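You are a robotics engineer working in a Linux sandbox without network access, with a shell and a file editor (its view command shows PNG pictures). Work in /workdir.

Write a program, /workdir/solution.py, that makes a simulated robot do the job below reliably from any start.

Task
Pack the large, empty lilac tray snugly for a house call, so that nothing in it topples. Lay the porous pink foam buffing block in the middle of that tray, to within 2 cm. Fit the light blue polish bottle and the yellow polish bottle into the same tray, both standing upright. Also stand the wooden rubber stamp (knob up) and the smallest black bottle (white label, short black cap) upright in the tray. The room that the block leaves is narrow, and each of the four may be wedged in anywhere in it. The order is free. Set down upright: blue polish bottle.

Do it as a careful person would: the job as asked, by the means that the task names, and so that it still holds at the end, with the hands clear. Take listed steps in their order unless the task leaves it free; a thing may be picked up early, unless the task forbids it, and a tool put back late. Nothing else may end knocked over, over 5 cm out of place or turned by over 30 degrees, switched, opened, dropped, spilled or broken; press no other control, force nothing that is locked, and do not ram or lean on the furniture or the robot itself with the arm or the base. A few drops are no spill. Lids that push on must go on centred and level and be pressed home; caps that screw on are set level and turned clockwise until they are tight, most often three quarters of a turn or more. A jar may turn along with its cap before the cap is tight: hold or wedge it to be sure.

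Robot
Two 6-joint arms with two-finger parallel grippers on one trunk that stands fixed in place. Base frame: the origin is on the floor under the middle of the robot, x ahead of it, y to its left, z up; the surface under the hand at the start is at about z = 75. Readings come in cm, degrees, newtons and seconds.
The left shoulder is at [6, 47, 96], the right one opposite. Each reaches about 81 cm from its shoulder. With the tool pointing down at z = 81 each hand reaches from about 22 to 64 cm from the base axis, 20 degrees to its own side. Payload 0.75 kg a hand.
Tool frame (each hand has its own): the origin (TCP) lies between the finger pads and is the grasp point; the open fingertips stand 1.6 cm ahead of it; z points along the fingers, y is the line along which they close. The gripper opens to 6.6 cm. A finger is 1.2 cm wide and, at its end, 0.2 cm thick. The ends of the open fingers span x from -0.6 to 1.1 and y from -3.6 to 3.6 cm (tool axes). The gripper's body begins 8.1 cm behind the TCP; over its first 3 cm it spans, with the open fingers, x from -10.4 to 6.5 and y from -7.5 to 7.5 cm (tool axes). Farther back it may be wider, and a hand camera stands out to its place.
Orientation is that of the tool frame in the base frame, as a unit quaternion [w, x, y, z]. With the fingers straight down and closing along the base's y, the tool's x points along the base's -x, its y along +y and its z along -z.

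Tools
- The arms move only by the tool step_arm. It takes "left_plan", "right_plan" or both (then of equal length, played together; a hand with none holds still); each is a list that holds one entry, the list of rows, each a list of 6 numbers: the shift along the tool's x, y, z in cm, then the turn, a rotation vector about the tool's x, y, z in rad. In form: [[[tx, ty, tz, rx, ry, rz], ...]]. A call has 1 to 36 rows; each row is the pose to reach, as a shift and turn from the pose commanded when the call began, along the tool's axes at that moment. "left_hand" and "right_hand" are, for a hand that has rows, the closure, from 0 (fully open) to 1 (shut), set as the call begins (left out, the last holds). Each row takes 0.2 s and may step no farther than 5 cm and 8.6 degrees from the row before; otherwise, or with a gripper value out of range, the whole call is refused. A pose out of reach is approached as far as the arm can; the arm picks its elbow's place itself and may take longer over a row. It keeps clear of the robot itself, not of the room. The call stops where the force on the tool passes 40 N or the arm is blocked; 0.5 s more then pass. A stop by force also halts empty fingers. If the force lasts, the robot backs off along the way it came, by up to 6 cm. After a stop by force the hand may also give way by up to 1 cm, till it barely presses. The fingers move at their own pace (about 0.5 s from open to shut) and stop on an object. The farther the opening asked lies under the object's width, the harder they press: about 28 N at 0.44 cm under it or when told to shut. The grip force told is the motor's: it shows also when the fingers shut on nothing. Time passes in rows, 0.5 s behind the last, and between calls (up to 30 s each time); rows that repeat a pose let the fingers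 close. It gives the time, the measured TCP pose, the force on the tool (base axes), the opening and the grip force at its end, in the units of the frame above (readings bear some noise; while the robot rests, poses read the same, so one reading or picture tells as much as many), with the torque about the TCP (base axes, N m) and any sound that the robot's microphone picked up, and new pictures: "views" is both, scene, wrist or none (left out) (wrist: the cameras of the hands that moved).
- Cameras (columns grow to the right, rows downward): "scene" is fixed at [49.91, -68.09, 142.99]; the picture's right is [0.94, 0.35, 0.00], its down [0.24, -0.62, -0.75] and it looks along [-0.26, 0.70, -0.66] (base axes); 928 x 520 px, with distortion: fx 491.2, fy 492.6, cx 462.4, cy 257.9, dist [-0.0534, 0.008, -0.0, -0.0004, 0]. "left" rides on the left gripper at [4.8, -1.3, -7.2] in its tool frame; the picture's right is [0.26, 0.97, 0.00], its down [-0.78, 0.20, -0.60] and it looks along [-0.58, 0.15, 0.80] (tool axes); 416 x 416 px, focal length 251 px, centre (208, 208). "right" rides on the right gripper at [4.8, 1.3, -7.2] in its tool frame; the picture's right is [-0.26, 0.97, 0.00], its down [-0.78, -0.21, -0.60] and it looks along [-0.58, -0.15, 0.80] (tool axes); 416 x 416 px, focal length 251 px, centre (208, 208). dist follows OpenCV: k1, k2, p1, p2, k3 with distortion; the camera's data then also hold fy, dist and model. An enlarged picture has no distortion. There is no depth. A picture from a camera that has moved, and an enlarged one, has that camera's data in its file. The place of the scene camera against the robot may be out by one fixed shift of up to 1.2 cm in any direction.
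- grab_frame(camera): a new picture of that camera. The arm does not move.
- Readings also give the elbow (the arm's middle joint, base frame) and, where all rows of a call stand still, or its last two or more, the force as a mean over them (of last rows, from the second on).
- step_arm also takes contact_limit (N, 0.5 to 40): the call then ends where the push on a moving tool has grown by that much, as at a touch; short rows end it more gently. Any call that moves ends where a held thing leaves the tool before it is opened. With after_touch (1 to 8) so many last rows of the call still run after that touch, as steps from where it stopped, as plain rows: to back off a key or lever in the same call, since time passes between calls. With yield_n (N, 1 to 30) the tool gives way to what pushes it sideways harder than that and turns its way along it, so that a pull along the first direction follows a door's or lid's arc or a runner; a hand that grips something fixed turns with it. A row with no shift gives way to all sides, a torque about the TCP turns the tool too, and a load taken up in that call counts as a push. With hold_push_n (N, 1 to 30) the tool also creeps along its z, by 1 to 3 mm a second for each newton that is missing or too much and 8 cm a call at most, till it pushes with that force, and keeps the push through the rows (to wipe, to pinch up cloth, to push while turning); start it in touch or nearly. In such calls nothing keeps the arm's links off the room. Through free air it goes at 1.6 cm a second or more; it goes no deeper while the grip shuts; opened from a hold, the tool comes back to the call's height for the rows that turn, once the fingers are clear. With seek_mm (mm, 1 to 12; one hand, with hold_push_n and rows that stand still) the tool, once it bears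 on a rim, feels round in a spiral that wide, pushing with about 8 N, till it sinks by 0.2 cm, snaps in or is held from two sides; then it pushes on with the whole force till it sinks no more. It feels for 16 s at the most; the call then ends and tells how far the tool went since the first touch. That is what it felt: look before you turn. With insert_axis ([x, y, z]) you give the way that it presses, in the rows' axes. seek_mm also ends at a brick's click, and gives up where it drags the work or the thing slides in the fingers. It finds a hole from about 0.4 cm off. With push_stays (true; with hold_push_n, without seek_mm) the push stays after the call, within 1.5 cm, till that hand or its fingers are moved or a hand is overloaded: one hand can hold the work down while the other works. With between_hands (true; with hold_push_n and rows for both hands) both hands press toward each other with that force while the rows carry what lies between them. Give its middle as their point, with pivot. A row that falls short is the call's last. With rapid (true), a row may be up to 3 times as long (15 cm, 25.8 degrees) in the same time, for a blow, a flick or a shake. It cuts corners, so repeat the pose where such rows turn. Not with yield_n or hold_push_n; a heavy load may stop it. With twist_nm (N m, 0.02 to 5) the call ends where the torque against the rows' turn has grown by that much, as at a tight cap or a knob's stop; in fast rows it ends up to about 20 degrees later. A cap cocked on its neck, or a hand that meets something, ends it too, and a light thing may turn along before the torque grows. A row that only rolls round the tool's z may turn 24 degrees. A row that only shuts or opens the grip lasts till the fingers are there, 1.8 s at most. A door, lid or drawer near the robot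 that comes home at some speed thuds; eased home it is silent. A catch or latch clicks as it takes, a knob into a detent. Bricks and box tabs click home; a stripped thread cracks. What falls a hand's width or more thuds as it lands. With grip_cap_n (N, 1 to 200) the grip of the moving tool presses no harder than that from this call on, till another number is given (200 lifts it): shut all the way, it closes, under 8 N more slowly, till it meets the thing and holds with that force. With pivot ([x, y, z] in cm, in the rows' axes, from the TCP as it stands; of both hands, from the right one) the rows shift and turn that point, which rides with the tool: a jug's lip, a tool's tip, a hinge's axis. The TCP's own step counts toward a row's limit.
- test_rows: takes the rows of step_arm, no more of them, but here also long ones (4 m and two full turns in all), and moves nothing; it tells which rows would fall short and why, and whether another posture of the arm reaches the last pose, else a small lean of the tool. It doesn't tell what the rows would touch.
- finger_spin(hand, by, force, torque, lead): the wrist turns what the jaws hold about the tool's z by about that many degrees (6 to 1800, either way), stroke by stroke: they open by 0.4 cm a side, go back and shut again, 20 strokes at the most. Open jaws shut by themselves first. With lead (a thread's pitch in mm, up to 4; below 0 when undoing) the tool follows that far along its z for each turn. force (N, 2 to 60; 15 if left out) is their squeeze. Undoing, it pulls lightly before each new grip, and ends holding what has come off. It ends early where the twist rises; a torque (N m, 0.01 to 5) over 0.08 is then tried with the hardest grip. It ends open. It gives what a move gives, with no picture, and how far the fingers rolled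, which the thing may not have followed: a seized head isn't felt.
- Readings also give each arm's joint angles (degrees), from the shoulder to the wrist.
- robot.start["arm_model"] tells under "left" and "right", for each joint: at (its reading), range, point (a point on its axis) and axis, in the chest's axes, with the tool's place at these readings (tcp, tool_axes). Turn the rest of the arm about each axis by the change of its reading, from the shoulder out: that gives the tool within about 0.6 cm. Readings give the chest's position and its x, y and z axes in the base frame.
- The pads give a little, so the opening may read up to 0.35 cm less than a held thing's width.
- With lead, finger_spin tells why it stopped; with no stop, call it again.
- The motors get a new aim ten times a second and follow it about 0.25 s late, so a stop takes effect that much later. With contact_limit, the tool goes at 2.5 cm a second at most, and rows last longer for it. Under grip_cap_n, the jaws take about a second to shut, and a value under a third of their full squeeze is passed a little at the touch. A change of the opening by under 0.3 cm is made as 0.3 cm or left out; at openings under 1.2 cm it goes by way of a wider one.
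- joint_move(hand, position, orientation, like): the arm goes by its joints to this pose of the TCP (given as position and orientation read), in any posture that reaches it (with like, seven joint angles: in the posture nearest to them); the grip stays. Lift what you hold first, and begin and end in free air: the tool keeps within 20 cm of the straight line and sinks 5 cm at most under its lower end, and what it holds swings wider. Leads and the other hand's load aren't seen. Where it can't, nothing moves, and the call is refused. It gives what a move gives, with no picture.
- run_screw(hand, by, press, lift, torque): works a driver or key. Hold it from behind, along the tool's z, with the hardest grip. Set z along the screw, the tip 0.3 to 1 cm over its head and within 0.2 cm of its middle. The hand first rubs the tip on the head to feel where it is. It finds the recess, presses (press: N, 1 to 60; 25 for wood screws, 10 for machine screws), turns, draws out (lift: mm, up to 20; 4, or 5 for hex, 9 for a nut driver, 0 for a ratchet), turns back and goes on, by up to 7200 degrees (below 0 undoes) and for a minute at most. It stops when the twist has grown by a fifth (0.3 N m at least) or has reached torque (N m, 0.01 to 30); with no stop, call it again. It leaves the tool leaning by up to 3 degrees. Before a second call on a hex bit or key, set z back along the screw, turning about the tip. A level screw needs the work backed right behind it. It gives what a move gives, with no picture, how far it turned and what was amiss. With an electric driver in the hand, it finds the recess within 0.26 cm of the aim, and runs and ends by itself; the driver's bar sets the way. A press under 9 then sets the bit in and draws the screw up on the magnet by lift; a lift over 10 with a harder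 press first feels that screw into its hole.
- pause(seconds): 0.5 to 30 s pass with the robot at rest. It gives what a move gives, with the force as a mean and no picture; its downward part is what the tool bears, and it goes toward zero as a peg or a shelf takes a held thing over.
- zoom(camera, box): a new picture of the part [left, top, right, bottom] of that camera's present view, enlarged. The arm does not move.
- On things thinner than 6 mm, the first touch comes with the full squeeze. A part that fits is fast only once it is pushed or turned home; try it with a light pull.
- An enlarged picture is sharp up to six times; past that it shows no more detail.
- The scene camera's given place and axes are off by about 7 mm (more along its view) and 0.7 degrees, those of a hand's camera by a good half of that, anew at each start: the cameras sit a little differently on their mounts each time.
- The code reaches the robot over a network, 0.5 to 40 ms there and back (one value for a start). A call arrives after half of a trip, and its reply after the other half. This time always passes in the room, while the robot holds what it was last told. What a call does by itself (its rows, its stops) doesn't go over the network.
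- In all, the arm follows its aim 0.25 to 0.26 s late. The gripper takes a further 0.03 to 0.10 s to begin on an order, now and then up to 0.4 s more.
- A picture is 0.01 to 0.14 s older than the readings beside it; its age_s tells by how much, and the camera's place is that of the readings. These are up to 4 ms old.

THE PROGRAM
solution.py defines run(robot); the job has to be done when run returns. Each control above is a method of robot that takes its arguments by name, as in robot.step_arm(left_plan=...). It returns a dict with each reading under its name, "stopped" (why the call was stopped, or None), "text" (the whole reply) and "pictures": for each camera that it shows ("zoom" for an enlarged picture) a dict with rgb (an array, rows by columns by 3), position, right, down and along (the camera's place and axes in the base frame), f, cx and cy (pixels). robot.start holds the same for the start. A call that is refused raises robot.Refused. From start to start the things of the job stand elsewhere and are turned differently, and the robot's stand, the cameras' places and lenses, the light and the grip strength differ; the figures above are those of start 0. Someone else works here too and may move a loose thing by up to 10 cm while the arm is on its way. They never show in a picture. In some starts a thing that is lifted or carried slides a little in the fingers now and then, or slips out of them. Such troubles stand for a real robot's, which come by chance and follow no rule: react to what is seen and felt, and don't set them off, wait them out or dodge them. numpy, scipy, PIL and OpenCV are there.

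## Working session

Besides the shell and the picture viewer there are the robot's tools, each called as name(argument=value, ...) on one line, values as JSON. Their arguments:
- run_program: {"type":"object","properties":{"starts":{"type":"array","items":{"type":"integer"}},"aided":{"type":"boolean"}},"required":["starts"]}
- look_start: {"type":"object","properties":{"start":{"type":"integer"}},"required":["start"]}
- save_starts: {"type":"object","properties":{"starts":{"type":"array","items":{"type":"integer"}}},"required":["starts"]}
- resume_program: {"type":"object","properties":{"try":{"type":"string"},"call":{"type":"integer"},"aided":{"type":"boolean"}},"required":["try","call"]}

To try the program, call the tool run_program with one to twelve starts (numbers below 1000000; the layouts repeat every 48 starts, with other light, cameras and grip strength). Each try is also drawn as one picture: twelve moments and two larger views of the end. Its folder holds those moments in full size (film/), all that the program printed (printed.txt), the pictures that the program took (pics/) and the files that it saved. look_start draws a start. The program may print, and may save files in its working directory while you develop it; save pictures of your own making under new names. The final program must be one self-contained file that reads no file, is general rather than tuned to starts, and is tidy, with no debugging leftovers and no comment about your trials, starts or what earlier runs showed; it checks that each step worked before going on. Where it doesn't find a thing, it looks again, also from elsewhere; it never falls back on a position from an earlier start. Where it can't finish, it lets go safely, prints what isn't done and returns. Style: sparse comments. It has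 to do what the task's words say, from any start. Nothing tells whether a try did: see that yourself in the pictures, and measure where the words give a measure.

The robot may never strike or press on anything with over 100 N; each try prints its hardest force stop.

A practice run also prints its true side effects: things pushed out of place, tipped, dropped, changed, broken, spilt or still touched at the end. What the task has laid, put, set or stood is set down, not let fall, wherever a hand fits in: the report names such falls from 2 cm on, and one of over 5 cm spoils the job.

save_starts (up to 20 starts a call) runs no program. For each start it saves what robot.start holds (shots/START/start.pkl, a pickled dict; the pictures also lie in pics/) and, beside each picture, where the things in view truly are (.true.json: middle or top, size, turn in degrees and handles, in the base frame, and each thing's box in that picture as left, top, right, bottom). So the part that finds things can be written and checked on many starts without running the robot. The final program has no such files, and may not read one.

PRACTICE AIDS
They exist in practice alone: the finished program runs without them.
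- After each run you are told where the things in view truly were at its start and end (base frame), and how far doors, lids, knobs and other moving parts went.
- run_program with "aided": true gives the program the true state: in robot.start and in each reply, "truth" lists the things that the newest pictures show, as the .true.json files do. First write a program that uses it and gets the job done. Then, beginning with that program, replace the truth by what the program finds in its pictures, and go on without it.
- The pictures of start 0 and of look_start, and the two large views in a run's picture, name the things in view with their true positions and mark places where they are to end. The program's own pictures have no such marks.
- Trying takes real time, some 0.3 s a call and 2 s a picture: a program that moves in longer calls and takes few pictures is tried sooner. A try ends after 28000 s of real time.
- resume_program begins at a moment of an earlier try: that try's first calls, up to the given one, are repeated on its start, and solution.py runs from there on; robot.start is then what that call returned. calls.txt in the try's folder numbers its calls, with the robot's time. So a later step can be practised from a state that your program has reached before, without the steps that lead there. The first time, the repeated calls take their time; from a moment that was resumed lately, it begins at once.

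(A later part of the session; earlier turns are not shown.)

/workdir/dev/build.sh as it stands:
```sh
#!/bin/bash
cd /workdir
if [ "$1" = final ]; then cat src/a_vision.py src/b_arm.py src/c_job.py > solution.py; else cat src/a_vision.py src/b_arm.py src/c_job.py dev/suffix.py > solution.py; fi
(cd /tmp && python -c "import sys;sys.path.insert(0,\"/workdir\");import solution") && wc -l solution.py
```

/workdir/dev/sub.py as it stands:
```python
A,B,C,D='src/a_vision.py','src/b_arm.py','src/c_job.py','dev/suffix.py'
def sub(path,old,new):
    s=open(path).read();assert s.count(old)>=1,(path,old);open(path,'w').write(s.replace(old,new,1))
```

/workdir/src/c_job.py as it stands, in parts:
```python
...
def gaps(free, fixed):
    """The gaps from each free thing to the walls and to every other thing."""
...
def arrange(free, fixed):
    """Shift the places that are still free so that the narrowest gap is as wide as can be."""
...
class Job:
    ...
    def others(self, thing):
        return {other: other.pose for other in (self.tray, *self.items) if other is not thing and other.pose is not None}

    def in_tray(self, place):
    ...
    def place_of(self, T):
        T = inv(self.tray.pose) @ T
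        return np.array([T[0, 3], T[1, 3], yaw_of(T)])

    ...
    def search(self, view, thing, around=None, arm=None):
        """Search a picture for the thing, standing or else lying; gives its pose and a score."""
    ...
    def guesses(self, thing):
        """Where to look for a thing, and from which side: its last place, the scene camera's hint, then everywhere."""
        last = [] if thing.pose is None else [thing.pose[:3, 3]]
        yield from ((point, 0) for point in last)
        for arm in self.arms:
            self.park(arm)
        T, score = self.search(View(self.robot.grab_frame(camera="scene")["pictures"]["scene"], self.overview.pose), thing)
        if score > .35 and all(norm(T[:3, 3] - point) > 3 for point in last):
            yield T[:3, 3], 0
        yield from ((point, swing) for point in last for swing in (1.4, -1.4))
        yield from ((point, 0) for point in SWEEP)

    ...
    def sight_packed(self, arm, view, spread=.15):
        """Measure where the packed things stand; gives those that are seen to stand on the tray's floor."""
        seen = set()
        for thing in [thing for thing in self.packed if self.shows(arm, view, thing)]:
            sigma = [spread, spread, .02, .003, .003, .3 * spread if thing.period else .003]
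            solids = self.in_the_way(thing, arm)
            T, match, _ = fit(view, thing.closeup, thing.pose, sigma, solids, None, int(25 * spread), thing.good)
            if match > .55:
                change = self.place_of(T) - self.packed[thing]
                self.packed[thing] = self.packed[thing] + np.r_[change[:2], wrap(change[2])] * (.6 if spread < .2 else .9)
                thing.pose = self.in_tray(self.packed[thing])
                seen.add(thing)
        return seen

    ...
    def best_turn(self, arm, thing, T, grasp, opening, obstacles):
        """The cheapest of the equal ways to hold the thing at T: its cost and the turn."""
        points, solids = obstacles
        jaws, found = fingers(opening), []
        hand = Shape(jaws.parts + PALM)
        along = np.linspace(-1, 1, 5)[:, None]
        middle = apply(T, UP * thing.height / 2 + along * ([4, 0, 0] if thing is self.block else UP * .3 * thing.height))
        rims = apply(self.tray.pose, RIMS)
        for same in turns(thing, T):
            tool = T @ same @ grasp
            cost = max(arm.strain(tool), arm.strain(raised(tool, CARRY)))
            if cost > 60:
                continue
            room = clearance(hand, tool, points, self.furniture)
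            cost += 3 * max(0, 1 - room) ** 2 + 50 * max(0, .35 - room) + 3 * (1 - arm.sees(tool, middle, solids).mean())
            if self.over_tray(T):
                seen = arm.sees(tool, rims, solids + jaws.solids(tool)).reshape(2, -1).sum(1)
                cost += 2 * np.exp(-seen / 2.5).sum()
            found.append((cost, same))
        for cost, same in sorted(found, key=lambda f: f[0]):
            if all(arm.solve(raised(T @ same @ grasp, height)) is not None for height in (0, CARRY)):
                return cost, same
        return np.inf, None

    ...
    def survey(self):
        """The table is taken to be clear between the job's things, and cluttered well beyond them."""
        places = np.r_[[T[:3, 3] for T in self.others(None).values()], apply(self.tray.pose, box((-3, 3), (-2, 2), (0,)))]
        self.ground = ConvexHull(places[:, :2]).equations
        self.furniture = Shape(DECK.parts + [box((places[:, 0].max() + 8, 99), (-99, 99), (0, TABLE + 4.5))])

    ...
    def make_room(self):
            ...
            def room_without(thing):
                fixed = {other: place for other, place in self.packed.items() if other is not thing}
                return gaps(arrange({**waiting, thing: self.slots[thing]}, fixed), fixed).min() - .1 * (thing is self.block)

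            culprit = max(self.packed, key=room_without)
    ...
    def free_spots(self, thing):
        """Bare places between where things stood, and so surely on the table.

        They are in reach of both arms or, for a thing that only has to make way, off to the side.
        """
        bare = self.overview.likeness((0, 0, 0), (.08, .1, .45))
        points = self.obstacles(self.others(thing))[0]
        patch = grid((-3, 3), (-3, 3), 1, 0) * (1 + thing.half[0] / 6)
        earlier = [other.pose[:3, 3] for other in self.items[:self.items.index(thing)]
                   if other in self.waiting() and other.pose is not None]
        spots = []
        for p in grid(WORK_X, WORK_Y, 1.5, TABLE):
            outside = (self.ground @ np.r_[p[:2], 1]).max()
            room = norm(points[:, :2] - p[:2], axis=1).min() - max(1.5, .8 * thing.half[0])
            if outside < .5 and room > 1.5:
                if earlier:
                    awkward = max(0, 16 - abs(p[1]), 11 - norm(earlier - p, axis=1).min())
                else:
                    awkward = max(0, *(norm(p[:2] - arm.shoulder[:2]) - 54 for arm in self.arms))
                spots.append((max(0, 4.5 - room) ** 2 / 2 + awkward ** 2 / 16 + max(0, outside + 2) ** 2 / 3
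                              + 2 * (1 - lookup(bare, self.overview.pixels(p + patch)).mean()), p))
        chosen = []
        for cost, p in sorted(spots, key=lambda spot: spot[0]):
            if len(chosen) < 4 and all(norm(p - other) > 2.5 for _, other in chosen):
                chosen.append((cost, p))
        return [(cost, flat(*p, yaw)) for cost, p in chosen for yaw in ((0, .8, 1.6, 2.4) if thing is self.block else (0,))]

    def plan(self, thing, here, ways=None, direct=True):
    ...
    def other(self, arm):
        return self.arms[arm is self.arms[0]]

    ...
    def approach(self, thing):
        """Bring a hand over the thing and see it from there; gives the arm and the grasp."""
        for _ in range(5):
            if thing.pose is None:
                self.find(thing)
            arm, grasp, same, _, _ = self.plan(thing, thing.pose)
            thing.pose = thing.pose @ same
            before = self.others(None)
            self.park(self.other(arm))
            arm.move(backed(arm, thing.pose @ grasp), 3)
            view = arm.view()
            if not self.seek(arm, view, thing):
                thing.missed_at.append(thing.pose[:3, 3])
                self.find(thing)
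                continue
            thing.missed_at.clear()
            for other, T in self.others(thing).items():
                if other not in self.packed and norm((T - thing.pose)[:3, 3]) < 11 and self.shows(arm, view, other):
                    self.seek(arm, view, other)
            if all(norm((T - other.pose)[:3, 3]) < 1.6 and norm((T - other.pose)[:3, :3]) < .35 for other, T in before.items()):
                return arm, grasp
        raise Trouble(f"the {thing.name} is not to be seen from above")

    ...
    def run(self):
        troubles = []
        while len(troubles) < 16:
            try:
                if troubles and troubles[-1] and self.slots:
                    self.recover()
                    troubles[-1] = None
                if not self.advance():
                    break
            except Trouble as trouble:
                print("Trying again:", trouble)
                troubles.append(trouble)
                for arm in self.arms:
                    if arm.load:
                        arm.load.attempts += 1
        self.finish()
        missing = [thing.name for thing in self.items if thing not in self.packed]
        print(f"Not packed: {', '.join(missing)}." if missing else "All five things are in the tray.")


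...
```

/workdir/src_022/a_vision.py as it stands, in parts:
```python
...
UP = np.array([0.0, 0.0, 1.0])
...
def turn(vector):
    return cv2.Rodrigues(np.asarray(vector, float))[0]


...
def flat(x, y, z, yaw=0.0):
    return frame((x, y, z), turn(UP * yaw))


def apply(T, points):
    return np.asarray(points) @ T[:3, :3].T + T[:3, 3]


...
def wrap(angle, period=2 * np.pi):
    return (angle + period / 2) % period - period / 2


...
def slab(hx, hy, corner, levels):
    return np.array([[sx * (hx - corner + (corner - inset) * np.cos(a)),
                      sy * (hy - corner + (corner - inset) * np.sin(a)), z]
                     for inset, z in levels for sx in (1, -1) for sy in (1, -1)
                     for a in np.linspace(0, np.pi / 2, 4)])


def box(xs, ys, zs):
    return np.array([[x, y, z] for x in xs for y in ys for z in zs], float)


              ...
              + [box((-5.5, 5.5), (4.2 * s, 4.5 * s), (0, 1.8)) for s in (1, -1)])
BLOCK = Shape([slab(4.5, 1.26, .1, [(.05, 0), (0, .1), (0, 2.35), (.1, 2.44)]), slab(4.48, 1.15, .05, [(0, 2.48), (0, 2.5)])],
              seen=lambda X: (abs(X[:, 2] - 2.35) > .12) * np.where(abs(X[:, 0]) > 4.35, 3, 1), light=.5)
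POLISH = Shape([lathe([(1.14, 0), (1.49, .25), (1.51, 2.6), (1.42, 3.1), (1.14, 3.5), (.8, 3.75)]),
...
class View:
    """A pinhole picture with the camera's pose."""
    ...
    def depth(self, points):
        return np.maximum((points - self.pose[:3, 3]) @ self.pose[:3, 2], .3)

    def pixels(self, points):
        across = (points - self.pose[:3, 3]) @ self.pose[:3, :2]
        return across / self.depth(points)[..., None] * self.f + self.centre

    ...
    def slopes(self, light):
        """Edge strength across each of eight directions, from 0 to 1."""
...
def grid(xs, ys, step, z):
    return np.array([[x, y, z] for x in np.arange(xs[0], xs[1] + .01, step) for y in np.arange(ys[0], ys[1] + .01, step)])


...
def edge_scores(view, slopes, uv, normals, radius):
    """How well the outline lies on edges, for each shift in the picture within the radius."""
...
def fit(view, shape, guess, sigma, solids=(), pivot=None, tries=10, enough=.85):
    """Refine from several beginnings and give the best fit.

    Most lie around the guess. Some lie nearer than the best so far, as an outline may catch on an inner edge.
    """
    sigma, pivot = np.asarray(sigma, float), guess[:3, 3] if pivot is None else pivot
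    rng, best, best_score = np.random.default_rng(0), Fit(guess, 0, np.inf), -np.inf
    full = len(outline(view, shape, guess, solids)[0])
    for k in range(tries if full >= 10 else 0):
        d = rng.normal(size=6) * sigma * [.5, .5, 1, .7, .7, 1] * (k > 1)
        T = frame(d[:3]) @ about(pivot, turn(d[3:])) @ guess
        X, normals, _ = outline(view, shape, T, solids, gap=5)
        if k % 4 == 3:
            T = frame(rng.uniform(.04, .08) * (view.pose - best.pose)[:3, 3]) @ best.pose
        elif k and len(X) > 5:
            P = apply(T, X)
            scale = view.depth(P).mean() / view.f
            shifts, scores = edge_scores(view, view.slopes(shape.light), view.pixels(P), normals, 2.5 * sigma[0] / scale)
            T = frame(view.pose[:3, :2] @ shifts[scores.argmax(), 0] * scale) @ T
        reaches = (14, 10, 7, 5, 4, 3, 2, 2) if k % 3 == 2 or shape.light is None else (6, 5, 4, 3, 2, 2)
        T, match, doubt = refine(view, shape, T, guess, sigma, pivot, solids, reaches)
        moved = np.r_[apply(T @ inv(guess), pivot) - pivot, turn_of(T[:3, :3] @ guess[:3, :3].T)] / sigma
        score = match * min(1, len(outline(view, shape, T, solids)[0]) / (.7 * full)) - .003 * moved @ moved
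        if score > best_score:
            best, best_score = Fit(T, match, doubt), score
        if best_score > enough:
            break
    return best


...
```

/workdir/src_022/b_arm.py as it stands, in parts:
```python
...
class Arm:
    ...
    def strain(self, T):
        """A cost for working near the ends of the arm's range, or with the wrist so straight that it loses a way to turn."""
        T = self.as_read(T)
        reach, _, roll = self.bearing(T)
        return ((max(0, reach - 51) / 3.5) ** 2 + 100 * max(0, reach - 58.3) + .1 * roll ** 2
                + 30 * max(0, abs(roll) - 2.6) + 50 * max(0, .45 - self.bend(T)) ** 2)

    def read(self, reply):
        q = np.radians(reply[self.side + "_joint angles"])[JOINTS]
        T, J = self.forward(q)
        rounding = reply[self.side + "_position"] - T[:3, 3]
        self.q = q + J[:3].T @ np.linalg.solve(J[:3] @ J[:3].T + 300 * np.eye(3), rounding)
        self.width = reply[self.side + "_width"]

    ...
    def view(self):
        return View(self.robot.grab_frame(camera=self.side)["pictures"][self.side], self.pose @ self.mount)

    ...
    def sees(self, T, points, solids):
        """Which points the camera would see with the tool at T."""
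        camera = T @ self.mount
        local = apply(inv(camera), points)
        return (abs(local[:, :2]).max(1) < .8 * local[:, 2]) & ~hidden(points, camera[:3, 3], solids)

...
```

```bash
cd /workdir; export OMP_NUM_THREADS=1; python - <<'E'
exec(open('dev/sub.py').read())
sub(A,"(.1, 2.44)]), slab(4.48","(.1, 2.44)]),\n               slab(4.48")
sub(A,"    return np.array([[x, y, z] for x in np.arange(xs[0], xs[1] + .01, step) for y in np.arange(ys[0], ys[1] + .01, step)])",
      "    return box(np.arange(xs[0], xs[1] + .01, step), np.arange(ys[0], ys[1] + .01, step), (z,))")
sub(A,"""            scale = view.depth(P).mean() / view.f
            shifts, scores = edge_scores(view, view.slopes(shape.light), view.pixels(P), normals, 2.5 * sigma[0] / scale)
""","""            scale, slopes = view.depth(P).mean() / view.f, view.slopes(shape.light)
            shifts, scores = edge_scores(view, slopes, view.pixels(P), normals, 2.5 * sigma[0] / scale)
""")
sub(B,"A cost for working near the ends of the arm's range, or with the wrist so straight that it loses a way to turn.",
      "A cost for working near the ends of the arm's range, or with the wrist too straight to turn every way.")
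sub(C,"        return {other: other.pose for other in (self.tray, *self.items) if other is not thing and other.pose is not None}",
      "        return {other: other.pose for other in (self.tray, *self.items)\n                if other is not thing and other.pose is not None}")
sub(C,'''        T, score = self.search(View(self.robot.grab_frame(camera="scene")["pictures"]["scene"], self.overview.pose), thing)
''','''        picture = self.robot.grab_frame(camera="scene")["pictures"]["scene"]
        T, score = self.search(View(picture, self.overview.pose), thing)
''')
sub(C,'''                change = self.place_of(T) - self.packed[thing]
                self.packed[thing] = self.packed[thing] + np.r_[change[:2], wrap(change[2])] * (.6 if spread < .2 else .9)
''','''                change, trust = self.place_of(T) - self.packed[thing], .6 if spread < .2 else .9
                self.packed[thing] = self.packed[thing] + trust * np.r_[change[:2], wrap(change[2])]
''')
sub(C,'''        along = np.linspace(-1, 1, 5)[:, None]
        middle = apply(T, UP * thing.height / 2 + along * ([4, 0, 0] if thing is self.block else UP * .3 * thing.height))
''','''        length = [4, 0, 0] if thing is self.block else UP * .3 * thing.height
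        middle = apply(T, UP * thing.height / 2 + np.outer(np.linspace(-1, 1, 5), length))
''')
sub(C,'''            cost += 3 * max(0, 1 - room) ** 2 + 50 * max(0, .35 - room) + 3 * (1 - arm.sees(tool, middle, solids).mean())
''','''            cost += 3 * max(0, 1 - room) ** 2 + 50 * max(0, .35 - room)
            cost += 3 * (1 - arm.sees(tool, middle, solids).mean())
''')
sub(C,'''        places = np.r_[[T[:3, 3] for T in self.others(None).values()], apply(self.tray.pose, box((-3, 3), (-2, 2), (0,)))]
''','''        places = np.r_[[T[:3, 3] for T in self.others(None).values()],
                       apply(self.tray.pose, box((-3, 3), (-2, 2), (0,)))]
''')
sub(C,'''                return gaps(arrange({**waiting, thing: self.slots[thing]}, fixed), fixed).min() - .1 * (thing is self.block)
''','''                free = arrange({**waiting, thing: self.slots[thing]}, fixed)
                return gaps(free, fixed).min() - .1 * (thing is self.block)
''')
sub(C,'''        return [(cost, flat(*p, yaw)) for cost, p in chosen for yaw in ((0, .8, 1.6, 2.4) if thing is self.block else (0,))]
''','''        yaws = (0, .8, 1.6, 2.4) if thing is self.block else (0,)
        return [(cost, flat(*p, yaw)) for cost, p in chosen for yaw in yaws]
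''')
sub(C,'''            if all(norm((T - other.pose)[:3, 3]) < 1.6 and norm((T - other.pose)[:3, :3]) < .35 for other, T in before.items()):
''','''            changes = [T - other.pose for other, T in before.items()]
            if all(norm(change[:3, 3]) < 1.6 and norm(change[:3, :3]) < .35 for change in changes):
''')
sub(C,"            except Trouble as trouble:\n","            except (Trouble, np.linalg.LinAlgError) as trouble:\n")
E
awk 'length>120{print FILENAME":"FNR": "$0}' src/*.py; dev/build.sh
python - <<'E'
import numpy as np
rng=np.random.default_rng(5)
L=rng.permutation(32)[:24]
print([int(l+48*rng.integers(5,2000)) for l in L]); print(L)
E
```

```text
1544 solution.py
[86765, 26217, 34850, 84439, 18119, 6408, 36011, 65238, 11916, 83537, 32883, 22011, 52399, 85987, 84889, 83780, 29569, 1984, 74762, 67998, 74082, 340, 3868, 48447]
[29  9  2  7 23 24 11  6 12 17  3 27 31 19 25 20  1 16 26 30 18  4 28 15]
```

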